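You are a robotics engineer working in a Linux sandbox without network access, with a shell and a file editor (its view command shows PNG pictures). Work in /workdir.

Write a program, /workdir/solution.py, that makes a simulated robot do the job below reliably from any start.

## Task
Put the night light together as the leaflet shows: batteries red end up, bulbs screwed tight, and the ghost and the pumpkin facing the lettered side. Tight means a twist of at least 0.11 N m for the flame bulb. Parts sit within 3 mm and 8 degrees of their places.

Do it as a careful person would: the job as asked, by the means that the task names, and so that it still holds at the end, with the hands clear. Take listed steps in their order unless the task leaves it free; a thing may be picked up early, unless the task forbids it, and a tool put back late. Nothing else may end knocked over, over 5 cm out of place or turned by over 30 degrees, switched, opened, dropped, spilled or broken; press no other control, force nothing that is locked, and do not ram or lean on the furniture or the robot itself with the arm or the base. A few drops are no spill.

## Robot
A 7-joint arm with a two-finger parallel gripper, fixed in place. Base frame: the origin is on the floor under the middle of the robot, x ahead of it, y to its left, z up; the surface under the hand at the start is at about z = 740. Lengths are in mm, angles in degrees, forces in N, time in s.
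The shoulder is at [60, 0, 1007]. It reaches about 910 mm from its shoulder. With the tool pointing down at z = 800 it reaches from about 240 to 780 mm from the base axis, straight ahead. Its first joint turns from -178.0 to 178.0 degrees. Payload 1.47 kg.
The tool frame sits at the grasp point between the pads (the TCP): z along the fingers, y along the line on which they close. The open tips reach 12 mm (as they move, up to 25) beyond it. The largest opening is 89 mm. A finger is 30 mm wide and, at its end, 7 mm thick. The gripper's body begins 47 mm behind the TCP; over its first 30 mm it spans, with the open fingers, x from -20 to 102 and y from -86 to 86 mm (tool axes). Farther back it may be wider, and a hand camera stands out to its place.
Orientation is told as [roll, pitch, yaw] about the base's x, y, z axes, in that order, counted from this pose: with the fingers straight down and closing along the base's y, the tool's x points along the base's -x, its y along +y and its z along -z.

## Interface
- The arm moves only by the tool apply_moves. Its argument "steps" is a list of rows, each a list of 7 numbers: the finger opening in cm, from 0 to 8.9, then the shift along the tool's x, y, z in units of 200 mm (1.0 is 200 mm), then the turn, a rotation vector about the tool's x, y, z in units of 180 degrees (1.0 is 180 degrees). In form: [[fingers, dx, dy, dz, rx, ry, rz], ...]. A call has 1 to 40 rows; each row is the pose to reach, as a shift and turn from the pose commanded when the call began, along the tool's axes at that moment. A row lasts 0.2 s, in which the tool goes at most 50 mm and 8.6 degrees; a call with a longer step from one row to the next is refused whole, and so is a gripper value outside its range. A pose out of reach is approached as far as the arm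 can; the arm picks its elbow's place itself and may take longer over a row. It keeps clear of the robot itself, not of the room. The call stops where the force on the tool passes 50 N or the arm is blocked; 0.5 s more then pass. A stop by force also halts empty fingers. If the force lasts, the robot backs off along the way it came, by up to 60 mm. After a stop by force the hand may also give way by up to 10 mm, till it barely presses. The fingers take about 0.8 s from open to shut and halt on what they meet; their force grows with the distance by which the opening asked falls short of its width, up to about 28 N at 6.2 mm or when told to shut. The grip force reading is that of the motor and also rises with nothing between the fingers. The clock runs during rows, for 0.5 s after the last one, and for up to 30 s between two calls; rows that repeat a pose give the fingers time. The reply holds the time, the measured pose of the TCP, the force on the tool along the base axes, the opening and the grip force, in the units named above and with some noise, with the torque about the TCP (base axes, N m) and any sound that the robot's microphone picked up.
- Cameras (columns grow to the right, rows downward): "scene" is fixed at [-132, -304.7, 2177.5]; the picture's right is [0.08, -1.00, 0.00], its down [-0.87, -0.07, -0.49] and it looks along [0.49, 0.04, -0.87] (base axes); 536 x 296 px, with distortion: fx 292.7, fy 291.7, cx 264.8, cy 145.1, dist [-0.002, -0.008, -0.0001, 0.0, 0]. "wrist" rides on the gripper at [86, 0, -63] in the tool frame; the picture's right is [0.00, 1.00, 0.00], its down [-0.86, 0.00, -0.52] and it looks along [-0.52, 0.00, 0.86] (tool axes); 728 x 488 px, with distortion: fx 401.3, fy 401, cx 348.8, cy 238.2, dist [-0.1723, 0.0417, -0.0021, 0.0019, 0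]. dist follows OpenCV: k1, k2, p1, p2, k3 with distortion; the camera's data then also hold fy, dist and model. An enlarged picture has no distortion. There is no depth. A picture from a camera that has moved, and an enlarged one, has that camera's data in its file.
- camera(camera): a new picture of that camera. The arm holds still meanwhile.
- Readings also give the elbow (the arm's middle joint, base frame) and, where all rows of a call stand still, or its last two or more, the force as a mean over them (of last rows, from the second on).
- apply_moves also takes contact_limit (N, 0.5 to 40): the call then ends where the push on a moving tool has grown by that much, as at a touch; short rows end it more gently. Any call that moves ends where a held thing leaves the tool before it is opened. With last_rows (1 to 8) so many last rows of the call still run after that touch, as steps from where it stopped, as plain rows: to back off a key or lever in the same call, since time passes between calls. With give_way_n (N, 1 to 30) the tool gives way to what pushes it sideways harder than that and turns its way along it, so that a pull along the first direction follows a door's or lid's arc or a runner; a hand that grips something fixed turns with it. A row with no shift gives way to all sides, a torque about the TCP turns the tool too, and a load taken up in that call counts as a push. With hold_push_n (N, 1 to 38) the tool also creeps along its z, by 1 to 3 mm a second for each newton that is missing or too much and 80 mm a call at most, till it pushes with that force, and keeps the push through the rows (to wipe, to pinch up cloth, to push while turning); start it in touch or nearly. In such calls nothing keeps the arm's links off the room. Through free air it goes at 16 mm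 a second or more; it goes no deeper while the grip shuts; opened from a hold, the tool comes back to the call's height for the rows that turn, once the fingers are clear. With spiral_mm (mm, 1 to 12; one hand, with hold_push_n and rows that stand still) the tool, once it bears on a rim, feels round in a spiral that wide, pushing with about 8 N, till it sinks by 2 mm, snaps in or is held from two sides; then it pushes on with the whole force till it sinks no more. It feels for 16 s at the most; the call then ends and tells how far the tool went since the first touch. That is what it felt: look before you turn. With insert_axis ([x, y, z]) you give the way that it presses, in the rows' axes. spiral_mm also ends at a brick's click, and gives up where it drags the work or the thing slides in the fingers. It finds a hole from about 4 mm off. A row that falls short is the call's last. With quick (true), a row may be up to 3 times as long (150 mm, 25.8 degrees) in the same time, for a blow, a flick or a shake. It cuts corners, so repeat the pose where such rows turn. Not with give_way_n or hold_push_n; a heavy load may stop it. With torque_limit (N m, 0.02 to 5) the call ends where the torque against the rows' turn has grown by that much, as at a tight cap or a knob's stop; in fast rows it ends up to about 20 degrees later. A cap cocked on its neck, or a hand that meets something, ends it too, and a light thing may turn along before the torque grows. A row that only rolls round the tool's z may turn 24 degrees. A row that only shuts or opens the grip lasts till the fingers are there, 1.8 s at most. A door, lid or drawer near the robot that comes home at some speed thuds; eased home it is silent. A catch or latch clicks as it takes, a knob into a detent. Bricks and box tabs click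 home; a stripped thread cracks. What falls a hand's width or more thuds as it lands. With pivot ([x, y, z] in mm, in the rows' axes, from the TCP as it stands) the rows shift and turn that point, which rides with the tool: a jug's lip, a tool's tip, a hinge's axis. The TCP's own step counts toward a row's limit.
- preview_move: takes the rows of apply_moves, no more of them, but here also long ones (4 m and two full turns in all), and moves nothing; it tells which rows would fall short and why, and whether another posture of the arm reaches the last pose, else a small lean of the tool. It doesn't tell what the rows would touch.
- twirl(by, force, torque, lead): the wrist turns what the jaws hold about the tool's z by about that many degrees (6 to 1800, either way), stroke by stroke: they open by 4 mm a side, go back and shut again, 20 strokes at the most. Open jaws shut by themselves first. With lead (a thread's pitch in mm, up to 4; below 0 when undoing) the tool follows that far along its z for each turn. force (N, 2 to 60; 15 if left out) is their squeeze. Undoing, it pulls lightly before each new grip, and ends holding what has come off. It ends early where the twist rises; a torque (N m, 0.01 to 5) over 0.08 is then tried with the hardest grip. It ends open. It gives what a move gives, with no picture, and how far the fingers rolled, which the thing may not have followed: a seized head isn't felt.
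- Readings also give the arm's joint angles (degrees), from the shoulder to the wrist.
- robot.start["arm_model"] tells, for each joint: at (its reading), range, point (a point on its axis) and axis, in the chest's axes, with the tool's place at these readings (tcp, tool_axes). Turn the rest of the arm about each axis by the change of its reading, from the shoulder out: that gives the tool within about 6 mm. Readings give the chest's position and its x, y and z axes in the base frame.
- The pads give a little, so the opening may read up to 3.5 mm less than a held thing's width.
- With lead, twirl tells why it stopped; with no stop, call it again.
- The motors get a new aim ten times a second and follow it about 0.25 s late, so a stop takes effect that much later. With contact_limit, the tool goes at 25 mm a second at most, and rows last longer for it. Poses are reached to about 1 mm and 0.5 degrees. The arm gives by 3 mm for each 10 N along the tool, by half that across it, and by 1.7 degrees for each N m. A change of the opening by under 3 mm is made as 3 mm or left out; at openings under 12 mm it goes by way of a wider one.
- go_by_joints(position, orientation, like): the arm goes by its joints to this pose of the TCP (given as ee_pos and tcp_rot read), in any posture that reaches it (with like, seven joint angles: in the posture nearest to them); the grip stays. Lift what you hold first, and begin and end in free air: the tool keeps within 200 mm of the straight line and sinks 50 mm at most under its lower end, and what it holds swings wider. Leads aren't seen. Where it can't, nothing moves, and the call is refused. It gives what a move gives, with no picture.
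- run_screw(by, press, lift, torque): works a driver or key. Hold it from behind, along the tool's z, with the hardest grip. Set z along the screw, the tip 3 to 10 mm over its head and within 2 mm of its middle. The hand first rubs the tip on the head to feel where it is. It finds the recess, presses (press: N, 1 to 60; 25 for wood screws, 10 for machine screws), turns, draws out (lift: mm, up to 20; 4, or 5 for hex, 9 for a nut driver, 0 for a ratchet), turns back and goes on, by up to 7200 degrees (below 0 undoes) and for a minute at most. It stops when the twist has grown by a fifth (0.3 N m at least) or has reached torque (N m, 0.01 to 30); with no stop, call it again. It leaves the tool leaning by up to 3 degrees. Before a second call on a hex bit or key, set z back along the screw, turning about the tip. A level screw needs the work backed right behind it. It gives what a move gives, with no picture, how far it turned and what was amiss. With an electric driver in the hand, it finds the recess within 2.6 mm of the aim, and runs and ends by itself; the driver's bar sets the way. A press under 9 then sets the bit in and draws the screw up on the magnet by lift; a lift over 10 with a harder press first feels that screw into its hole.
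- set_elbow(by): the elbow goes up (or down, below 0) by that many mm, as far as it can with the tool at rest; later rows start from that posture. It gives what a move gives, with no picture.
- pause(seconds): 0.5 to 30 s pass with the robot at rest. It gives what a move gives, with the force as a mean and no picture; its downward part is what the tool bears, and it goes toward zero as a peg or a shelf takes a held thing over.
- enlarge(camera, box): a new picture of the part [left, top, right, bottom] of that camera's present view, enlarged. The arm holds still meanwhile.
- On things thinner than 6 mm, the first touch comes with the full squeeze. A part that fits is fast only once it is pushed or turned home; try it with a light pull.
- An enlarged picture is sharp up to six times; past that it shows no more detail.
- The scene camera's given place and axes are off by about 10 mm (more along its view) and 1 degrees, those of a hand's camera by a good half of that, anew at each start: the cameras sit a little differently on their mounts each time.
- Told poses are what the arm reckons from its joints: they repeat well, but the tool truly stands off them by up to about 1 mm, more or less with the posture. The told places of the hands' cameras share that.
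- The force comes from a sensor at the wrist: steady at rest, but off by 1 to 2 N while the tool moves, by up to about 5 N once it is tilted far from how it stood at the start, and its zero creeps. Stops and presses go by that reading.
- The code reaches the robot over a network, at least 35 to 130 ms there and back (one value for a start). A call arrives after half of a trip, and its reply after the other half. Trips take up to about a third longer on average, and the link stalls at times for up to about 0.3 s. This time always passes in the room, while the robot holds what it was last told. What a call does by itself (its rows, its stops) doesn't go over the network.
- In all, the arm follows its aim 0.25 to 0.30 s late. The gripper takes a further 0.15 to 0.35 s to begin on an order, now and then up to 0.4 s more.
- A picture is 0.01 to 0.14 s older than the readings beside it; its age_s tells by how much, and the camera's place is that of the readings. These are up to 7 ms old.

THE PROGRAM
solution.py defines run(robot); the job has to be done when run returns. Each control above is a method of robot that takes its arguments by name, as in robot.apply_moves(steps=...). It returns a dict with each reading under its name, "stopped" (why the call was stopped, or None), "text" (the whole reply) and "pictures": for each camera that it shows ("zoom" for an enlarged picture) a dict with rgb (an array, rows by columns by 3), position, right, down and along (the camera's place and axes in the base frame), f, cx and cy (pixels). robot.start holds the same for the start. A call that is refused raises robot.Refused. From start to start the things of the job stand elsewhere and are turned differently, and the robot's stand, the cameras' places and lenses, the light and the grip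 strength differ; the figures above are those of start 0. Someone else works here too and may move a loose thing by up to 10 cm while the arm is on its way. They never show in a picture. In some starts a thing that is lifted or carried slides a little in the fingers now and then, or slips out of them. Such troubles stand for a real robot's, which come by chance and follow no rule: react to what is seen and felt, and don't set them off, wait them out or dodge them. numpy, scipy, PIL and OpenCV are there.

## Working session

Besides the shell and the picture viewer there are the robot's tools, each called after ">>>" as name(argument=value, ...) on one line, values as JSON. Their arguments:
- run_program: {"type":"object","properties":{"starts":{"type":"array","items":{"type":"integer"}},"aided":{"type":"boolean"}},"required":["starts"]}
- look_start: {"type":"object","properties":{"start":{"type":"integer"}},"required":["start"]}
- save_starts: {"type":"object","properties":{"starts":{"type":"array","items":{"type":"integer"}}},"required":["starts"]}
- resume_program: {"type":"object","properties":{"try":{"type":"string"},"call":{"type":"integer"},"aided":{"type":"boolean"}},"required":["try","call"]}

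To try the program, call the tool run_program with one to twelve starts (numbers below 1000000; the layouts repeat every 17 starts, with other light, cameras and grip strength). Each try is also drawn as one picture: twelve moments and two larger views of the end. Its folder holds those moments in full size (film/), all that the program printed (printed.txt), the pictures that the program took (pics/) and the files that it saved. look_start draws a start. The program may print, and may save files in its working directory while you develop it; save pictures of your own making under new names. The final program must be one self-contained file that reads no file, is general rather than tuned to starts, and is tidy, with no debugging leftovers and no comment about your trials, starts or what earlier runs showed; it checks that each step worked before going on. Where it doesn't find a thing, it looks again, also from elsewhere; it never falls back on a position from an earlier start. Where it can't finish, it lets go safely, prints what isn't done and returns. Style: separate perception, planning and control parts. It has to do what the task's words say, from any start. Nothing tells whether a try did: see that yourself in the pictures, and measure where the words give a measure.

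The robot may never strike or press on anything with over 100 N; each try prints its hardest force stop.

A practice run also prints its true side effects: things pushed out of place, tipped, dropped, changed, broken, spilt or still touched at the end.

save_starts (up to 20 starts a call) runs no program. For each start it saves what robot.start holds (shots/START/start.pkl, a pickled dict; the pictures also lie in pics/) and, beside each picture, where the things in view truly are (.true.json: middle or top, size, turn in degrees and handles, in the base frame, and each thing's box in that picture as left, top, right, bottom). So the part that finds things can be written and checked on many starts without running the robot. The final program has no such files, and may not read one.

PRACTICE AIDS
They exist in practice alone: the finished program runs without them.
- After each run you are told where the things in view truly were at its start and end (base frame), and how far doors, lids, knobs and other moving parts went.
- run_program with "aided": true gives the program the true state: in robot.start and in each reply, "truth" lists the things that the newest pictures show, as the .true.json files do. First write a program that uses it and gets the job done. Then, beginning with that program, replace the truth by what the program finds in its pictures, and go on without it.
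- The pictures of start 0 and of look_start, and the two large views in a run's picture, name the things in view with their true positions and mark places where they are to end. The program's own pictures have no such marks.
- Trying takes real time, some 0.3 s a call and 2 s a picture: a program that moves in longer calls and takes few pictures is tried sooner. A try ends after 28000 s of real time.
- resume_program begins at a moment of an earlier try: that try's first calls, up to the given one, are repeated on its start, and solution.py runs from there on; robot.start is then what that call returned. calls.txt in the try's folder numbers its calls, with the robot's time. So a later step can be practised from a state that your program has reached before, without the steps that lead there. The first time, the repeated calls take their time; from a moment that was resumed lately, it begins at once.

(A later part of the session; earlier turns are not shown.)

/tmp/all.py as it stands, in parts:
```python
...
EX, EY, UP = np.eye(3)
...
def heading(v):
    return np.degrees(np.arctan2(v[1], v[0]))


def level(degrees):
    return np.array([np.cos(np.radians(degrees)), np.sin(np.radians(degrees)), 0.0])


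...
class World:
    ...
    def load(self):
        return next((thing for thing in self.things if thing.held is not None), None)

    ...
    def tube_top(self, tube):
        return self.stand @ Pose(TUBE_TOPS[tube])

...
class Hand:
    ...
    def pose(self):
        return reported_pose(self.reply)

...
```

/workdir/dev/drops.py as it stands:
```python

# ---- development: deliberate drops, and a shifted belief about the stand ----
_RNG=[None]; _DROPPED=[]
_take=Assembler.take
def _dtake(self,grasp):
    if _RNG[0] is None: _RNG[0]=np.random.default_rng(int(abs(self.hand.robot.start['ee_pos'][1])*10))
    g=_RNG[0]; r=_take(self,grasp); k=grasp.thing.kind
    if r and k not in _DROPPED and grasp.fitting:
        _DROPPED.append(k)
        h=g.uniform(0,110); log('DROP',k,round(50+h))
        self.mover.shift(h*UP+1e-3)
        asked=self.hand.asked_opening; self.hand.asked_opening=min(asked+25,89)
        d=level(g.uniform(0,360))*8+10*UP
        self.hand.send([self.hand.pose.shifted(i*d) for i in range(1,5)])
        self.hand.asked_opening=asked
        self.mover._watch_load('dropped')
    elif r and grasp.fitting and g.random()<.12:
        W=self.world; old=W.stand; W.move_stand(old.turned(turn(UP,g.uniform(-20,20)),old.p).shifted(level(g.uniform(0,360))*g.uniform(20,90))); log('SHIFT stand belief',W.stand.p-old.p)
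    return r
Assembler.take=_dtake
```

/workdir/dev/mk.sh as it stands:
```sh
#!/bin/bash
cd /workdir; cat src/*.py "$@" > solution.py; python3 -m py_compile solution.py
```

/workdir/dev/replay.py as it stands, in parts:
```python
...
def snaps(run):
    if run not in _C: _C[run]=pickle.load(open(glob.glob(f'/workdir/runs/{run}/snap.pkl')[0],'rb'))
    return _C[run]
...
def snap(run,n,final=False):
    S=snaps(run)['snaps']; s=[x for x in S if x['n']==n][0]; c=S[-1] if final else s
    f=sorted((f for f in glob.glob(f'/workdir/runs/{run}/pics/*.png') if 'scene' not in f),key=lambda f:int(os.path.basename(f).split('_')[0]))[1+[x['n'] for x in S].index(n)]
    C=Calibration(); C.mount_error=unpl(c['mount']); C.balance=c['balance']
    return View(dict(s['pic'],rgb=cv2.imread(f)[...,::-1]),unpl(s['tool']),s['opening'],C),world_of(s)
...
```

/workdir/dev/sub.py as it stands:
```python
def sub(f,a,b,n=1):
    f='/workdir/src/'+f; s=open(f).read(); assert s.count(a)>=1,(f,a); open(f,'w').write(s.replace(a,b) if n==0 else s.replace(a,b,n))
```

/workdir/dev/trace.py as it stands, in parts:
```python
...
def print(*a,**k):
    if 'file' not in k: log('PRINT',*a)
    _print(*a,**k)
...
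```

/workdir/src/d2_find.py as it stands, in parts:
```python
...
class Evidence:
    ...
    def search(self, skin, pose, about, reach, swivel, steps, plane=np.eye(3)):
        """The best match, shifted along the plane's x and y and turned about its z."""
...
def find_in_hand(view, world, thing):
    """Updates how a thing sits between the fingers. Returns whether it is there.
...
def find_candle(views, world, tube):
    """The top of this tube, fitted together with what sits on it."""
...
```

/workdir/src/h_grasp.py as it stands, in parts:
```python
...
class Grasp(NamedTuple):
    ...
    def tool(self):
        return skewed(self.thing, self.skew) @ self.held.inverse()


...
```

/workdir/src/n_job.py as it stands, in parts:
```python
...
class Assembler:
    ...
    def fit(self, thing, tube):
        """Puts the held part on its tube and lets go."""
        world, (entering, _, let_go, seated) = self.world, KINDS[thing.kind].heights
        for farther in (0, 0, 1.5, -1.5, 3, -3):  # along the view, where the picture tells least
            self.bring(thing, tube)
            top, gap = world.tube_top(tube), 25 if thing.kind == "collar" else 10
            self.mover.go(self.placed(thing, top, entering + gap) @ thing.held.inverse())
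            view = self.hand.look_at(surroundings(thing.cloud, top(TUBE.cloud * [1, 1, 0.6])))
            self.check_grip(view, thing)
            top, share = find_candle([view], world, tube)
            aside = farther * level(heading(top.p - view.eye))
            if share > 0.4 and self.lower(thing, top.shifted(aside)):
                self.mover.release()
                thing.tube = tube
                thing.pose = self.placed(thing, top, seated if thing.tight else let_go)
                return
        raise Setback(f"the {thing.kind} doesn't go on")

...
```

View /workdir/runs/025_start307/film.png

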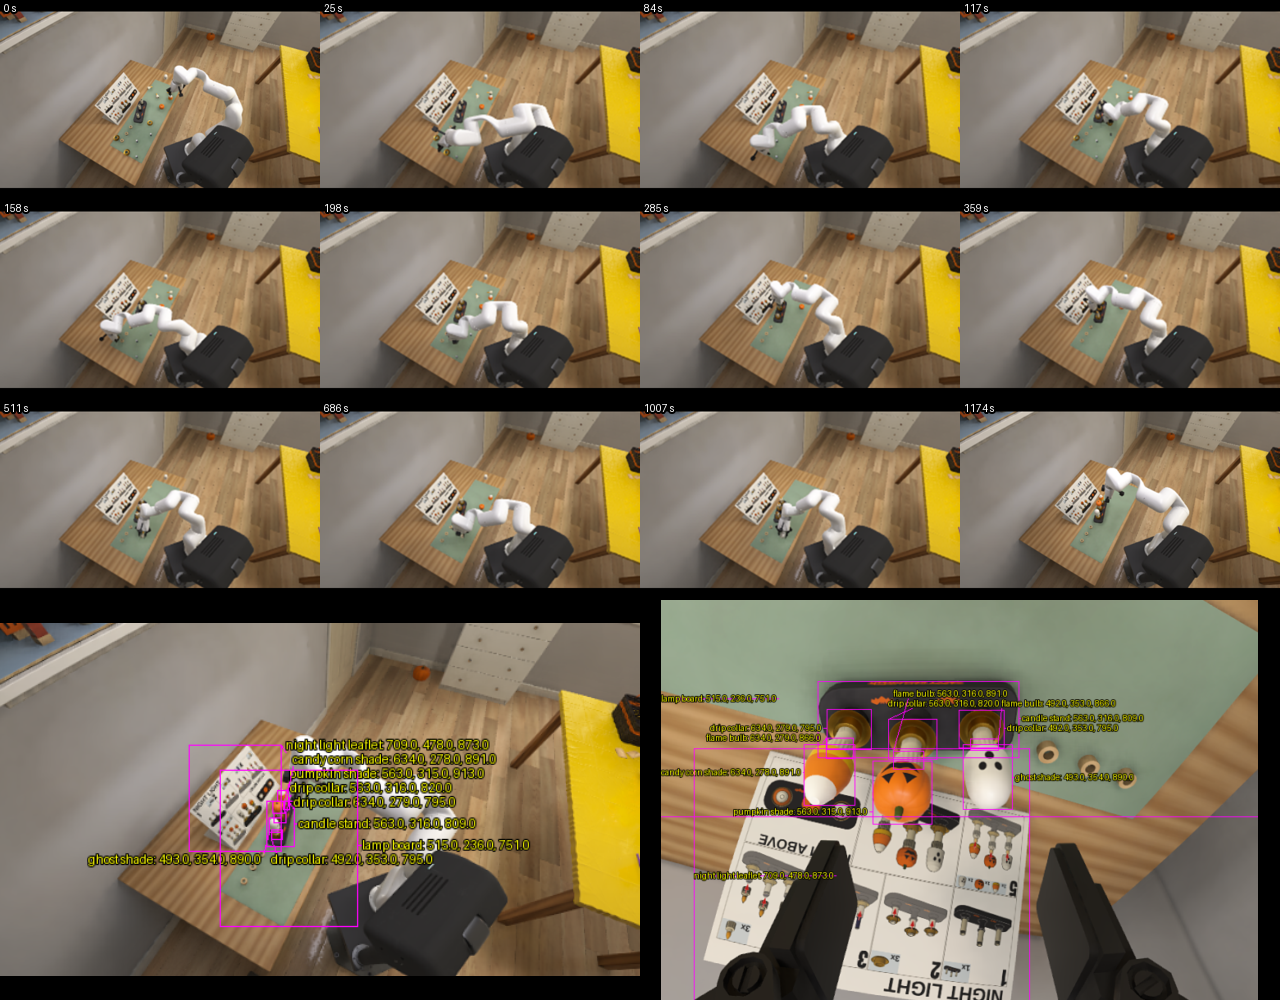

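```bash
cd /workdir; for s in 302 303 305 308 310; do echo == $s; awk '/GRASP bulb/{buf=""} {buf=buf"\n"$0} /lower False/{bad=1} /on_tube bulb/{if(bad){print buf}; bad=0; buf=""}' runs/025_start$s/dev.log | grep -v "stop apply" | grep -v " stand " | cut -c1-150; done
```

```text
== 302

 218   519s GRASP bulb 2 ('bulb', 'fit', 'cost 5.6 skew 0 lean 10 pitch 80', array([724.4, -88.1, 762.1]))
 223   534s  relocate bulb True 0.87 [1.6 1.9 0.4] err [-0.  -0.3  0.7] tilt 90/90
 227   542s  grip 30.4 20.5 [-0.2  0.2  0.5] [  -6.3   57.8   -4.5   58.3   10.5   71.6 -143. ]
 231   555s  in_hand True 0.95 [-0.2 -0.6  1.2] 1.2
 233   556s  in_hand True 0.95 [ 0.4 -0.1  0.4] 0.0
 233   556s  candle 0.87 [-0.8  0.3  0. ]
 240   565s  lower False [-0.   0.1 20.8] [-1.7 -0.4 -1.4] [ 78.4  30.9  -6.  114.1 -72.7  84.7 -35.5]
 243   572s  in_hand True 0.96 [-0.3  0.3 -0.4] 0.0
 245   573s  in_hand True 0.95 [-0.2 -0.2  0. ] 0.0
 245   573s  candle 0.92 [-1.3  0.5  0.2]
 252   582s  lower False [ 0.2 -0.5 20.9] [-2.1 -0.6 -1. ] [ 78.2  31.3  -5.8 113.4 -72.3  85.1 -35.6]
 255   589s  in_hand True 0.97 [ 0.2  0.1 -0.3] 0.1
 257   590s  in_hand True 0.93 [-0.4 -0.1  0.2] 0.1
 257   590s  candle 0.91 [-1.   0.6  0.4]
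 264   599s  lower False [ 0.3  0.  20.8] [-1.7 -0.7 -1.1] [ 77.9  31.   -5.6 114.1 -73.   84.9 -35.5]
 267   606s  in_hand True 0.96 [0.5 0.  0.3] 0.1
 269   607s  in_hand True 0.96 [-0.4 -0.1  0.1] 0.1
 269   607s  candle 0.92 [-0.8  0.2  0.3]
 274   614s  lower True [ 0.1 -0.3 -6.4] [-4.3 -0.7 -0.9] [ 77.9  35.   -5.4 112.4 -72.4  84.4 -33.3]
 280   624s  candle 0.95 [-1.6  1.   0.3]
 280   624s  on_tube bulb True 0.97 [ 0.   0.  -6.5] err [ 0.3 -0.4  0.6] tilt 0/0
== 303

 297   812s GRASP bulb 1 ('bulb', 'fit', 'cost 4.6 skew 0 lean 40 pitch 50', array([449.9, 247.2, 761.4]))
 301   826s  relocate bulb True 1.0 [ 1.  -0.9  0.3] err [ 1.  -0.7  0. ] tilt 89/90
 305   834s  grip 30.8 27.1 [0.9 0.  0. ] [ 30.3  27.1  17.  119.2 -52.8  62.  144. ]
 310   844s  in_hand True 0.98 [-0.2 -1.1  0.6] 0.4
 312   845s  in_hand True 0.98 [ 0.2 -0.2 -0.5] 0.1
 312   845s  candle 0.79 [ 0.9  1.1 -0.4]
 319   856s  lower False [ 0.3  0.1 21.1] [ 0.5  0.4 -0.7] [ -1.2  17.8  25.  117.6  79.   21.   72.7]
 322   859s  in_hand True 0.92 [-0.4 -0.3 -0.1] 0.3
 324   860s  in_hand True 0.99 [1.  0.4 0.5] 0.1
 324   860s  candle 0.79 [ 1.   1.4 -0.5]
 331   870s  lower False [ 0.8  0.1 20.9] [ 0.2  0.6 -0.6] [ -0.9  17.8  24.9 117.6  80.9  21.   70.7]
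 334   875s  in_hand True 0.92 [-0.3  0.1 -0.7] 0.3
 336   876s  in_hand True 0.99 [-0.4 -0.   0.6] 0.1
 336   876s  candle 0.82 [0.3 2.4 0. ]
 343   886s  lower False [-0.2  0.  22.2] [ 1.   0.5 -0.5] [ -4.8  28.1  19.6 101.4  53.7  51.9  69.4]
 346   890s  in_hand True 0.97 [ 0.1 -0.2 -0.1] 0.4
 348   892s  in_hand True 0.99 [-0.1  0.3  0. ] 0.1
 348   892s  candle 0.77 [ 1.1  1.6 -0.1]
 352   898s  lower True [-0.   0.5 -6.2] [-0.3  0.  -0.1] [ -0.3  20.9  24.4 117.3  87.5  19.6  62.3]
 358   910s  candle 0.97 [ 0.6 -0.7  0.9]
 358   910s  on_tube bulb True 0.97 [ 0.1  0.2 -6.5] err [ 1.8 -1.   0.4] tilt 0/0
== 305

 171   328s GRASP bulb 0 ('bulb', 'fit', 'cost 3.5 skew 0 lean 31 pitch 60', array([535.9, 269.6, 761.9]))
 174   335s  relocate bulb True 0.99 [1.5 4.3 0.4] err [ 1.4 -1.2  0.7] tilt 90/90
 178   344s  grip 30.4 27.2 [-0.8 -0.2  0.8] [ 47.2  27.6 -13.4 119.3 -48.   27.3 104.1]
 183   358s  in_hand True 0.84 [-3.1  0.5  1.7] 1.5
 185   360s  in_hand True 0.9 [ 0.  -0.3 -0. ] 0.3
 185   360s  candle 0.85 [ 1.5 -2.3  0.4]
 188   365s  lower True [-1.9 -0.9 -6.5] [-3.  -1.1  0.6] [ 73.3  51.7  15.7  70.3 -52.4 105.8 -39.8]
 193   375s  candle 0.95 [ 0.3 -2.1  1. ]
 193   375s  on_tube bulb True 0.95 [-0.5  0.3 -6.6] err [ 1.1 -0.3  0.6] tilt 0/0

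 261   698s GRASP bulb 1 ('bulb', 'fit', 'cost 7.7 skew 0 lean 29 pitch 80', array([462.8, 199.1, 759.2]))
 264   706s  relocate bulb True 0.85 [-0.  -0.  -0.3] err [-0.2 -0.9  0.1] tilt 109/110
 268   714s  grip 30.7 27.8 [0.7 0.2 0.4] [  12.2   20.3    4.   125.3   36.1   49.  -133.1]
 273   726s  in_hand True 0.95 [ 0.9 -0.8  1.7] 0.5
 275   728s  in_hand True 0.98 [0.8 0.3 0.2] 0.0
 275   728s  candle 0.81 [1.4 0.9 0.3]
 282   737s  lower False [ 0.6 -0.9 20.4] [ 1.6 -1.4 -0.2] [  45.     5.4   27.6  147.8 -125.7   64.   -24. ]
 285   742s  in_hand True 0.94 [-0.8 -0.4 -0.8] 1.7
 287   743s  in_hand True 0.99 [0.4 0.3 0.1] 0.0
 287   743s  candle 0.85 [1.5 0.6 0.4]
 294   752s  lower False [-0.1 -0.5 21.1] [ 1.9 -1.4 -0.2] [  44.5    6.6   28.8  148.1 -126.4   67.1  -23. ]
 297   758s  in_hand True 0.95 [-0.3 -0.  -0.1] 0.0
 299   759s  in_hand True 0.97 [-0.2 -0.3  0.1] 0.0
 299   759s  candle 0.88 [1.5 0.5 0.5]
 306   768s  lower False [ 0.1  0.6 20.6] [ 1.7 -1.4 -0.2] [  43.7    7.3   29.4  147.7 -126.6   67.5  -23.4]
 309   773s  in_hand True 0.94 [ 0.3 -0.   0.2] 0.0
 311   774s  in_hand True 0.98 [-0.3  0.1  0.2] 0.0
 311   774s  candle 0.88 [1.5 0.7 0.7]
 314   779s  lower True [-0.1 -0.3 -6.8] [ 0.9 -1.8 -1.6] [  43.8   12.7   30.   147.9 -128.5   72.4  -20.5]
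 320   792s  candle 0.94 [ 1.9 -2.1  0.5]
 320   792s  on_tube bulb True 0.94 [-0.7  0.1 -6.3] err [ 1.9 -0.7  0.8] tilt 1/0
== 308

 156   310s GRASP bulb 0 ('bulb', 'fit', 'cost 3.1 skew 0 lean 39 pitch 50', array([671.7, 104.1, 761.4]))
 159   321s  relocate bulb True 1.0 [-2.  -0.4  1.2] err [-0.2  0.7  0. ] tilt 90/90
 163   329s  grip 30.8 19.7 [ 0.2 -0.3  0.5] [  -2.6   58.5    1.1   63.1   33.6   81.9 -131.5]
 167   339s  in_hand True 0.86 [-0.1  0.  -0.4] 2.8
 169   340s  in_hand True 0.87 [-0.3 -0.1  0.3] 0.1
 169   340s  candle 0.67 [ 1.  -1.  -0.5]
 176   349s  lower False [ 0.2  0.3 21.2] [-0.2 -0.3 -0.3] [ 61.5   9.8   7.5 124.6 -36.3  82.5 -33.9]
 179   353s  in_hand True 0.85 [ 0.6 -0.4 -0.9] 0.1
 181   354s  in_hand True 0.88 [ 0.8 -0.2 -0. ] 1.3
 181   354s  candle 0.77 [ 0.3 -0.5 -0.1]
 188   364s  lower False [-0.1 -0.6 20.9] [ 0.  -0.1 -0.2] [ 58.9  14.9   6.9 116.8 -30.   88.4 -26.6]
 191   368s  in_hand True 0.85 [-0.9  0.6  0.2] 0.4
 193   369s  in_hand True 0.82 [-0.4 -0.   1. ] 0.1
 193   369s  candle 0.76 [ 0.3 -0.8 -0.2]
 200   378s  lower False [-0.5 -0.4 21.2] [-0.2  0.  -0.3] [ 59.    9.8  10.2 124.7 -36.6  82.8 -32.8]
 203   382s  in_hand True 0.89 [ 0.4 -0.1 -0.7] 0.2
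 205   383s  in_hand True 0.88 [ 0.1 -0.1 -0.3] 0.4
 205   383s  candle 0.8 [ 0.3 -1.1 -0.2]
 209   389s  lower True [-2.3 -0.2 -6.4] [-1.5  3.1 -0.7] [ 56.7  19.3   9.2 116.1 -30.5  86.7 -24.8]
 214   397s  candle 0.89 [-0.2 -0.9  1.4]
 214   397s  on_tube bulb True 0.92 [-0.7  0.8 -5.8] err [0.3 1.2 1.1] tilt 0/0
== 310

 167   339s GRASP bulb 0 ('bulb', 'fit', 'cost 3.2 skew 0 lean 30 pitch 60', array([ 452.8, -328.8,  762.2]))
 170   350s  relocate bulb True 1.0 [ 1.5 -3.1 -0.2] err [-1.6  0.1  0.3] tilt 90/90
 174   359s  grip 30.4 21.3 [ 0.2 -0.1  0.2] [ -6.8  35.3 -26.9 107.8 -15.4  52.7 122.9]
 178   369s  in_hand True 0.91 [-1.4  1.1  0.3] 0.6
 180   370s  in_hand True 0.91 [ 0.1 -0.1 -0. ] 0.2
 180   370s  candle 0.7 [-0.   1.9 -0. ]
 187   380s  lower False [ 0.4 -0.3 21.5] [ 0.5 -0.4 -0.4] [-43.5  49.7  -2.8  68.8  45.2 105.4  42.9]
 190   384s  in_hand True 0.9 [-0.  -0.  -0.2] 0.1
 192   385s  in_hand True 0.92 [0.6 0.3 0.4] 0.1
 192   385s  candle 0.72 [-0.4  1.2 -0.6]
 199   395s  lower False [ 0.3 -0.2 20.7] [ 0.3 -0.2 -0.5] [-43.8  49.2  -2.5  70.   45.5 104.7  42.7]
 202   399s  in_hand True 0.91 [-0.9 -0.2 -0.2] 0.3
 204   400s  in_hand True 0.95 [0.8 0.2 0.8] 0.2
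 204   400s  candle 0.73 [-0.6  1.7 -0.7]
 211   410s  lower False [-0.1 -0.  20.9] [ 0.2 -0.3 -0.6] [-43.8  49.5  -2.2  69.5  45.  105.   43. ]
 214   414s  in_hand True 0.92 [-0.8  0.1 -1. ] 0.3
 216   416s  in_hand True 0.92 [ 0.1 -0.4 -0.2] 0.0
 216   416s  candle 0.71 [-0.2  1.3 -0. ]
 220   422s  lower True [-1.   0.2 -5.9] [ 0.7 -2.  -1.8] [-43.8  52.2  -2.2  68.9  44.4 103.3  41.7]
 225   431s  candle 0.85 [ 0.2 -0.5  1. ]
 225   431s  on_tube bulb True 0.96 [-0.7 -0.  -6.1] err [-0.4 -0.5  0.9] tilt 0/0
```

```bash
cd /workdir; export OMP_NUM_THREADS=1 OPENBLAS_NUM_THREADS=1; cat > /tmp/e.py <<'E'
exec(open('/workdir/dev/replay.py').read())
import re
def gather(runs):
  for run in sorted(sum((glob.glob('/workdir/runs/'+x) for x in runs),[])):
    r=os.path.basename(run)
    try: S={s['n']:s for s in snaps(r)['snaps']}
    except Exception: continue
    k=0; cur=None
    for l in open(run+'/dev.log'):
        m=re.search(r"GRASP \w+ (\d) \('(\w+)', '(\w+)'.*pitch (\S+)'",l)
        if m: k=2*(m[3]=='fit'); h=None; tube=int(m[1]); kind=m[2]; pitch=abs(int(m[4])); cur=None
        if ' in_hand' in l and k:
            v,W=snap(r,int(l.split()[0])); 
            if W.load is None: k=0; continue
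            h=h or W.load.held; k-=1
            if k==0: cur=(kind,pitch,tube,v,W,h,r,int(l.split()[0]))
        if ' lower' in l and cur:
            yield cur+('True' in l,); cur=None
if __name__=='__main__':
  R={}
  for kind,pitch,tube,v,W,h,r,n,ok in gather(['01[89]*','025*']):
    if kind not in('bulb',): continue
    t=W.load; find_in_hand(v,W,t); st=v.tool@h
    top0=W.tube_top(tube); top,s=find_candle([v],W,tube)
    d=level(heading(top.p-v.eye)); e=np.cross(UP,d)
    foot=t.pose.p-st.p
    row=[(top.p-top0.p)@d,(top.p-top0.p)@e,(top.p-top0.p)[2],foot@d,foot@e,foot[2],s]
    R.setdefault((kind,pitch>=30),[]).append(row)
    if pitch>=30 or not ok: print(r,n,kind,pitch,tube,ok,np.array(row).round(2))
  for k,v in R.items(): print(k,len(v),np.mean(v,0),'sd',np.std(v,0))
E
time python3 /tmp/e.py
```

```text
018_start13 168 bulb 60 0 True [ 1.49 -0.03 -0.33  0.96  1.29 -0.9   0.85]
018_start13 198 bulb 80 2 False [-1.07 -0.48 -0.15  0.24 -1.13  0.22  0.85]
018_start13 284 bulb 40 1 True [ 1.38  0.11 -1.16  2.58 -0.16 -1.11  0.82]
018_start20 262 bulb 60 0 True [ 1.43  0.26  0.1  -1.27  1.85 -0.18  0.8 ]
018_start20 293 bulb 70 2 True [ 0.87  0.31 -0.46  1.45 -1.03 -0.83  0.89]
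018_start20 368 bulb 50 1 True [ 1.34 -0.21 -0.05 -0.06  2.1  -0.47  0.85]
018_start22 201 bulb 50 0 True [ 0.91 -0.24  0.24  0.15 -0.71 -1.1   0.84]
018_start22 231 bulb 60 2 True [ 1.49 -0.11 -0.23  2.37 -1.56  0.76  0.86]
018_start22 266 bulb 50 1 True [ 1.85  0.22 -0.46 -1.31  0.39 -1.58  0.79]
018_start23 190 bulb 60 0 True [ 0.78 -0.33  0.19 -1.68  0.38  0.85  0.85]
018_start23 220 bulb 70 2 True [ 1.47  0.22  0.18  2.03 -0.83  0.32  0.84]
018_start23 271 bulb 50 1 True [ 1.13 -0.09 -0.28  2.4  -1.06 -0.71  0.91]
018_start24 262 bulb 50 0 True [ 2.48 -0.27 -1.51 -0.72 -0.02 -2.18  0.75]
018_start24 294 bulb 60 2 True [ 2.24  0.22 -0.86  1.72  0.63 -0.29  0.74]
018_start24 332 bulb 50 1 False [ 1.74 -0.29 -0.88 -1.54 -0.25 -1.18  0.81]
018_start26 191 bulb 50 0 True [ 2.03  0.4  -0.49  0.88 -0.13  0.44  0.86]
018_start26 221 bulb 50 2 True [ 1.78 -0.23 -0.57  1.88  1.35 -0.93  0.8 ]
018_start26 269 bulb 40 1 True [ 1.17  0.85 -0.93  0.51  1.76  0.65  0.85]
018_start29 163 bulb 60 0 True [ 1.03  0.31 -0.27  0.69 -1.   -0.22  0.89]
018_start29 213 bulb 40 2 True [ 2.76  0.13 -1.95  2.47  1.28 -0.35  0.78]
018_start29 264 bulb 40 1 True [ 0.99 -0.05 -0.99  1.25  1.6   0.26  0.83]
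018_start32 225 bulb 60 0 True [ 1.63 -0.07 -1.39  0.63  0.26 -1.22  0.79]
018_start32 276 bulb 40 2 True [-0.01 -0.07 -0.54  1.68  0.09 -1.38  0.87]
018_start32 326 bulb 50 1 True [ 1.28  0.14 -1.72  2.08 -0.72 -0.72  0.78]
018_start33 204 bulb 60 0 True [ 2.51 -0.3  -0.31  2.75 -0.31  0.38  0.82]
018_start8 212 bulb 50 0 True [ 1.49 -0.35 -0.18  0.39  1.33 -0.34  0.8 ]
018_start8 244 bulb 50 2 True [ 0.69  0.12 -0.29 -0.03  1.21 -0.86  0.83]
018_start8 278 bulb 70 1 True [ 1.42  0.02  0.13 -0.61  1.22 -0.95  0.88]
019_start17 160 bulb 30 0 True [ 0.74  0.09 -0.8   1.6   0.67 -1.28  0.78]
019_start17 192 bulb 70 2 True [ 1.27  0.14  0.38  0.58 -1.24  0.8   0.87]
019_start17 226 bulb 70 1 True [1.32 0.29 0.12 0.63 0.24 1.02 0.82]
019_start18 171 bulb 50 0 True [ 1.07 -0.13 -0.59  1.02 -0.89  0.36  0.88]
019_start18 218 bulb 50 2 True [ 1.4   0.08 -0.42  0.26  0.57  0.08  0.85]
019_start18 267 bulb 50 1 True [ 1.19 -0.   -0.24  0.08 -1.06 -0.67  0.85]
019_start19 184 bulb 50 0 True [ 1.35  0.4  -0.62 -0.78  0.3  -0.    0.88]
019_start19 215 bulb 60 2 True [ 1.03  0.16  0.02  1.59  1.09 -0.91  0.89]
019_start19 244 bulb 70 1 True [ 1.38  0.02  0.53  1.48 -0.91 -0.18  0.87]
019_start21 201 bulb 60 0 True [ 1.26 -0.04  0.18 -0.12 -0.4   0.94  0.84]
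019_start21 231 bulb 40 2 True [ 0.34  0.3  -0.17  3.44  0.51  0.45  0.82]
019_start21 284 bulb 40 1 True [ 1.25 -0.   -0.67  3.28 -0.29  0.79  0.84]
019_start25 208 bulb 50 0 True [ 0.21  0.13  0.74 -1.63 -0.11  0.4   0.84]
019_start25 240 bulb 50 2 False [ 0.17  0.32  0.22 -2.29 -0.77  0.47  0.86]
019_start25 288 bulb 80 1 True [ 1.74  0.05  0.78  0.85 -0.81  1.26  0.87]
019_start27 191 bulb 40 0 False [ 0.06 -0.08  0.21  2.31 -0.08 -0.99  0.83]
019_start27 248 bulb 60 2 True [ 1.72 -0.24 -0.37  2.65  0.09 -0.43  0.77]
019_start27 300 bulb 40 1 True [0.4  0.14 0.19 2.59 1.09 0.2  0.82]
019_start28 239 bulb 60 0 True [ 2.05 -0.1  -0.1   1.56 -0.73 -0.63  0.86]
019_start28 272 bulb 60 2 True [ 1.57  0.03 -0.53  1.19  0.34  0.16  0.72]
019_start28 343 bulb 50 1 True [ 2.16 -0.08 -0.57  1.61 -0.01 -0.92  0.83]
019_start30 201 bulb 60 0 True [0.62 0.06 0.32 0.31 0.01 0.08 0.85]
019_start30 233 bulb 80 2 False [-0.7   0.17 -0.14  1.83  0.02 -1.07  0.95]
019_start30 294 bulb 40 1 True [ 1.78 -0.06 -0.59  3.56  0.67 -0.29  0.75]
019_start33 171 bulb 60 0 True [ 1.86  0.23 -0.3   2.76 -0.68  0.1   0.71]
019_start33 202 bulb 70 2 True [ 1.8   0.79 -0.37  2.    0.99  0.95  0.71]
019_start33 254 bulb 80 1 True [ 1.62  0.03  0.63  1.25 -1.3   0.03  0.87]
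019_start34 191 bulb 30 0 True [ 0.39  0.05  0.05  0.7  -0.68 -0.26  0.82]
019_start34 223 bulb 70 2 True [-0.7   0.24  0.77  0.81  1.55 -0.77  0.89]
019_start34 256 bulb 70 1 True [0.07 0.33 0.26 0.31 1.79 0.47 0.79]
019_start35 193 bulb 50 0 False [ 1.54  0.06 -0.17 -0.28 -0.92  1.25  0.87]
019_start35 257 bulb 50 2 True [ 1.73 -0.1  -0.65  0.65  1.66  0.81  0.85]
019_start35 304 bulb 50 1 True [ 1.8   0.37 -0.22 -0.8   0.07  0.49  0.85]
025_start300 184 bulb 60 0 True [ 0.94  0.24 -0.4   2.35 -0.37 -1.28  0.84]
025_start300 217 bulb 60 2 True [ 0.76 -0.03  0.16  1.46  1.14  0.45  0.73]
025_start300 267 bulb 30 1 True [ 0.65  0.44 -0.37  0.68 -1.08 -0.62  0.86]
025_start301 168 bulb 60 0 True [ 0.68  0.27 -0.37  0.31 -0.31 -1.69  0.84]
025_start301 221 bulb 40 2 True [ 2.1   0.17 -1.61  0.67  0.04 -1.17  0.7 ]
025_start301 271 bulb 40 1 True [ 1.07  0.52 -1.21  0.66  0.61 -0.13  0.8 ]
025_start302 201 bulb 60 0 True [ 0.56  0.09 -0.34 -1.6   1.14 -2.61  0.83]
025_start302 233 bulb 80 2 False [-0.81 -0.05  0.01  1.53 -0.8  -0.52  0.87]
025_start302 324 bulb 40 1 True [ 1.19  0.04 -0.94  2.65  0.01 -0.54  0.83]
025_start303 227 bulb 60 0 True [ 1.13 -0.03 -0.48 -0.29 -0.07 -1.77  0.82]
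025_start303 261 bulb 80 2 True [-0.27 -0.1  -0.06  0.97 -0.57 -0.54  0.92]
025_start303 312 bulb 50 1 False [ 1.42 -0.2  -0.36 -0.02 -1.26 -0.07  0.79]
025_start304 188 bulb 60 0 True [ 0.96 -0.14 -0.29  1.65  1.25  0.81  0.88]
025_start304 239 bulb 40 2 True [ 0.89  0.12 -0.47  0.26 -0.12  1.26  0.81]
025_start304 293 bulb 40 1 True [-0.01  0.02  0.08 -0.24 -1.11  0.06  0.81]
025_start305 185 bulb 60 0 True [ 2.65 -0.58  0.35  3.06  0.23  1.75  0.85]
025_start305 221 bulb 70 2 True [ 0.75  0.84 -1.15  0.5   0.89  1.06  0.79]
025_start305 275 bulb 80 1 False [ 1.67  0.19  0.26  1.51 -0.5  -2.01  0.81]
025_start306 158 bulb 30 0 False [-0.07 -0.04 -0.07 -1.36 -1.15 -0.03  0.85]
025_start306 201 bulb 70 2 True [-0.78  0.1   0.55  1.88  1.09 -0.71  0.83]
025_start306 234 bulb 70 1 True [-0.06  0.05 -0.56  2.32  1.02 -0.51  0.88]
025_start307 172 bulb 50 0 True [ 0.46  0.07 -0.3   0.38  0.73 -0.09  0.82]
025_start307 222 bulb 50 2 True [ 0.9  -0.01 -0.58  0.69 -0.04 -0.59  0.86]
025_start307 272 bulb 50 1 True [ 1.12 -0.22 -0.36  1.28  0.86 -1.03  0.87]
025_start308 169 bulb 50 0 False [ 1.32  0.33 -0.53  0.13 -0.13  0.37  0.67]
025_start308 236 bulb 60 2 True [ 3.46  0.04 -1.44  3.69 -0.27 -0.14  0.82]
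025_start308 269 bulb 70 1 True [ 1.82  0.1  -0.28  0.65 -0.97  0.13  0.81]
025_start309 180 bulb 60 0 True [ 1.28 -0.02  0.52  2.71 -0.95 -0.23  0.82]
025_start309 211 bulb 80 2 True [-1.14 -0.02 -0.25 -1.21  0.26 -1.33  0.78]
025_start309 264 bulb 40 1 True [ 1.66  0.3  -1.33  2.63 -1.12 -0.66  0.71]
025_start310 180 bulb 60 0 False [ 1.89  0.2  -0.01  0.88  1.02  0.93  0.7 ]
025_start310 246 bulb 40 2 True [ 0.81  0.07 -0.94 -0.13 -1.45 -1.79  0.85]
025_start310 277 bulb 40 1 True [ 0.31 -0.43 -0.77  2.06 -1.69 -1.    0.85]
025_start311 188 bulb 50 0 True [ 1.47  0.09 -0.08  1.22 -1.    0.03  0.84]
025_start311 221 bulb 60 2 True [ 2.63  0.42 -1.27  0.57  0.68  0.16  0.86]
025_start311 290 bulb 50 1 False [ 0.57  0.19 -0.13 -0.19 -0.49  0.6   0.9 ]
('bulb', True) 97 [ 1.11  0.07 -0.33  0.94  0.04 -0.25  0.83] sd [0.85 0.25 0.56 1.3  0.92 0.85 0.05]
real	0m27.290s
user	0m24.812s
sys	0m1.537s
```

```bash
cd /workdir; sed -n '288,296p' runs/025_start311/calls.txt | cut -c1-260; grep -E "^ (23[4-9]|24[0-9]|25[0-9]|26[0-9]|27[0-4]) " runs/025_start302/dev.log | cut -c1-60,130-250; ls runs/025_start302
```

```text
288 757.2 s camera
289 758.3 s apply_moves
290 758.4 s enlarge
291 759.4 s apply_moves
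292 760.2 s apply_moves
293 763.1 s apply_moves
294 764.1 s apply_moves
295 765.4 s apply_moves
296 766.4 s apply_moves
 236   558s   stop apply_moves stopped in row 12: the force -0.5, -0.4] 
 238   562s   stop apply_moves stopped in row 4: the force o-0.5, -0.4] 
 240   565s  lower False [-0.   0.1 20.8] [-1.7 -0.4 -1.4] [
 243   572s  in_hand True 0.96 [-0.3  0.3 -0.4] 0.0
 243   572s  stand True 0.73 [ 0.3 -0.1 -0.2]
 245   573s  in_hand True 0.95 [-0.2 -0.2  0. ] 0.0
 245   573s  candle 0.92 [-1.3  0.5  0.2]
 248   575s   stop apply_moves stopped in row 11: the force -0.5, -0.7] 
 250   578s   stop apply_moves stopped in row 4: the force o-0.9, -1.1] 
 252   582s  lower False [ 0.2 -0.5 20.9] [-2.1 -0.6 -1. ] [
 255   589s  in_hand True 0.97 [ 0.2  0.1 -0.3] 0.1
 255   589s  stand True 0.69 [-0.3 -0.  -0.1]
 257   590s  in_hand True 0.93 [-0.4 -0.1  0.2] 0.1
 257   590s  candle 0.91 [-1.   0.6  0.4]
 260   592s   stop apply_moves stopped in row 11: the force -0.8, -0.5] 
 262   596s   stop apply_moves stopped in row 4: the force o-0.6, -0.6] 
 264   599s  lower False [ 0.3  0.  20.8] [-1.7 -0.7 -1.1] [
 267   606s  in_hand True 0.96 [0.5 0.  0.3] 0.1
 267   606s  stand True 0.72 [ 0.1  0.2 -0.1]
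 269   607s  in_hand True 0.96 [-0.4 -0.1  0.1] 0.1
 269   607s  candle 0.92 [-0.8  0.2  0.3]
 272   609s   stop apply_moves stopped in row 11: the force -0.4, -1.0] 
 274   614s  lower True [ 0.1 -0.3 -6.4] [-4.3 -0.7 -0.9] [ 
calls.txt
dev.log
film
film.png
pics
printed.txt
snap.pkl
solution.py
```

```bash
cd /workdir; python3 - <<'E'
exec(open('/workdir/dev/sub.py').read())
sub('n_job.py','for farther in (0, 0, 1.5, -1.5, 3, -3):','for farther in (0, -1.5, 1.5, 0, -3, 3):')
E
dev/mk.sh dev/trace.py dev/drops.py; tail -c 400 solution.py
```

```text
elf.hand.pose.shifted(i*d) for i in range(1,5)])
        self.hand.asked_opening=asked
        self.mover._watch_load('dropped')
    elif r and grasp.fitting and g.random()<.12:
        W=self.world; old=W.stand; W.move_stand(old.turned(turn(UP,g.uniform(-20,20)),old.p).shifted(level(g.uniform(0,360))*g.uniform(20,90))); log('SHIFT stand belief',W.stand.p-old.p)
    return r
Assembler.take=_dtake
```

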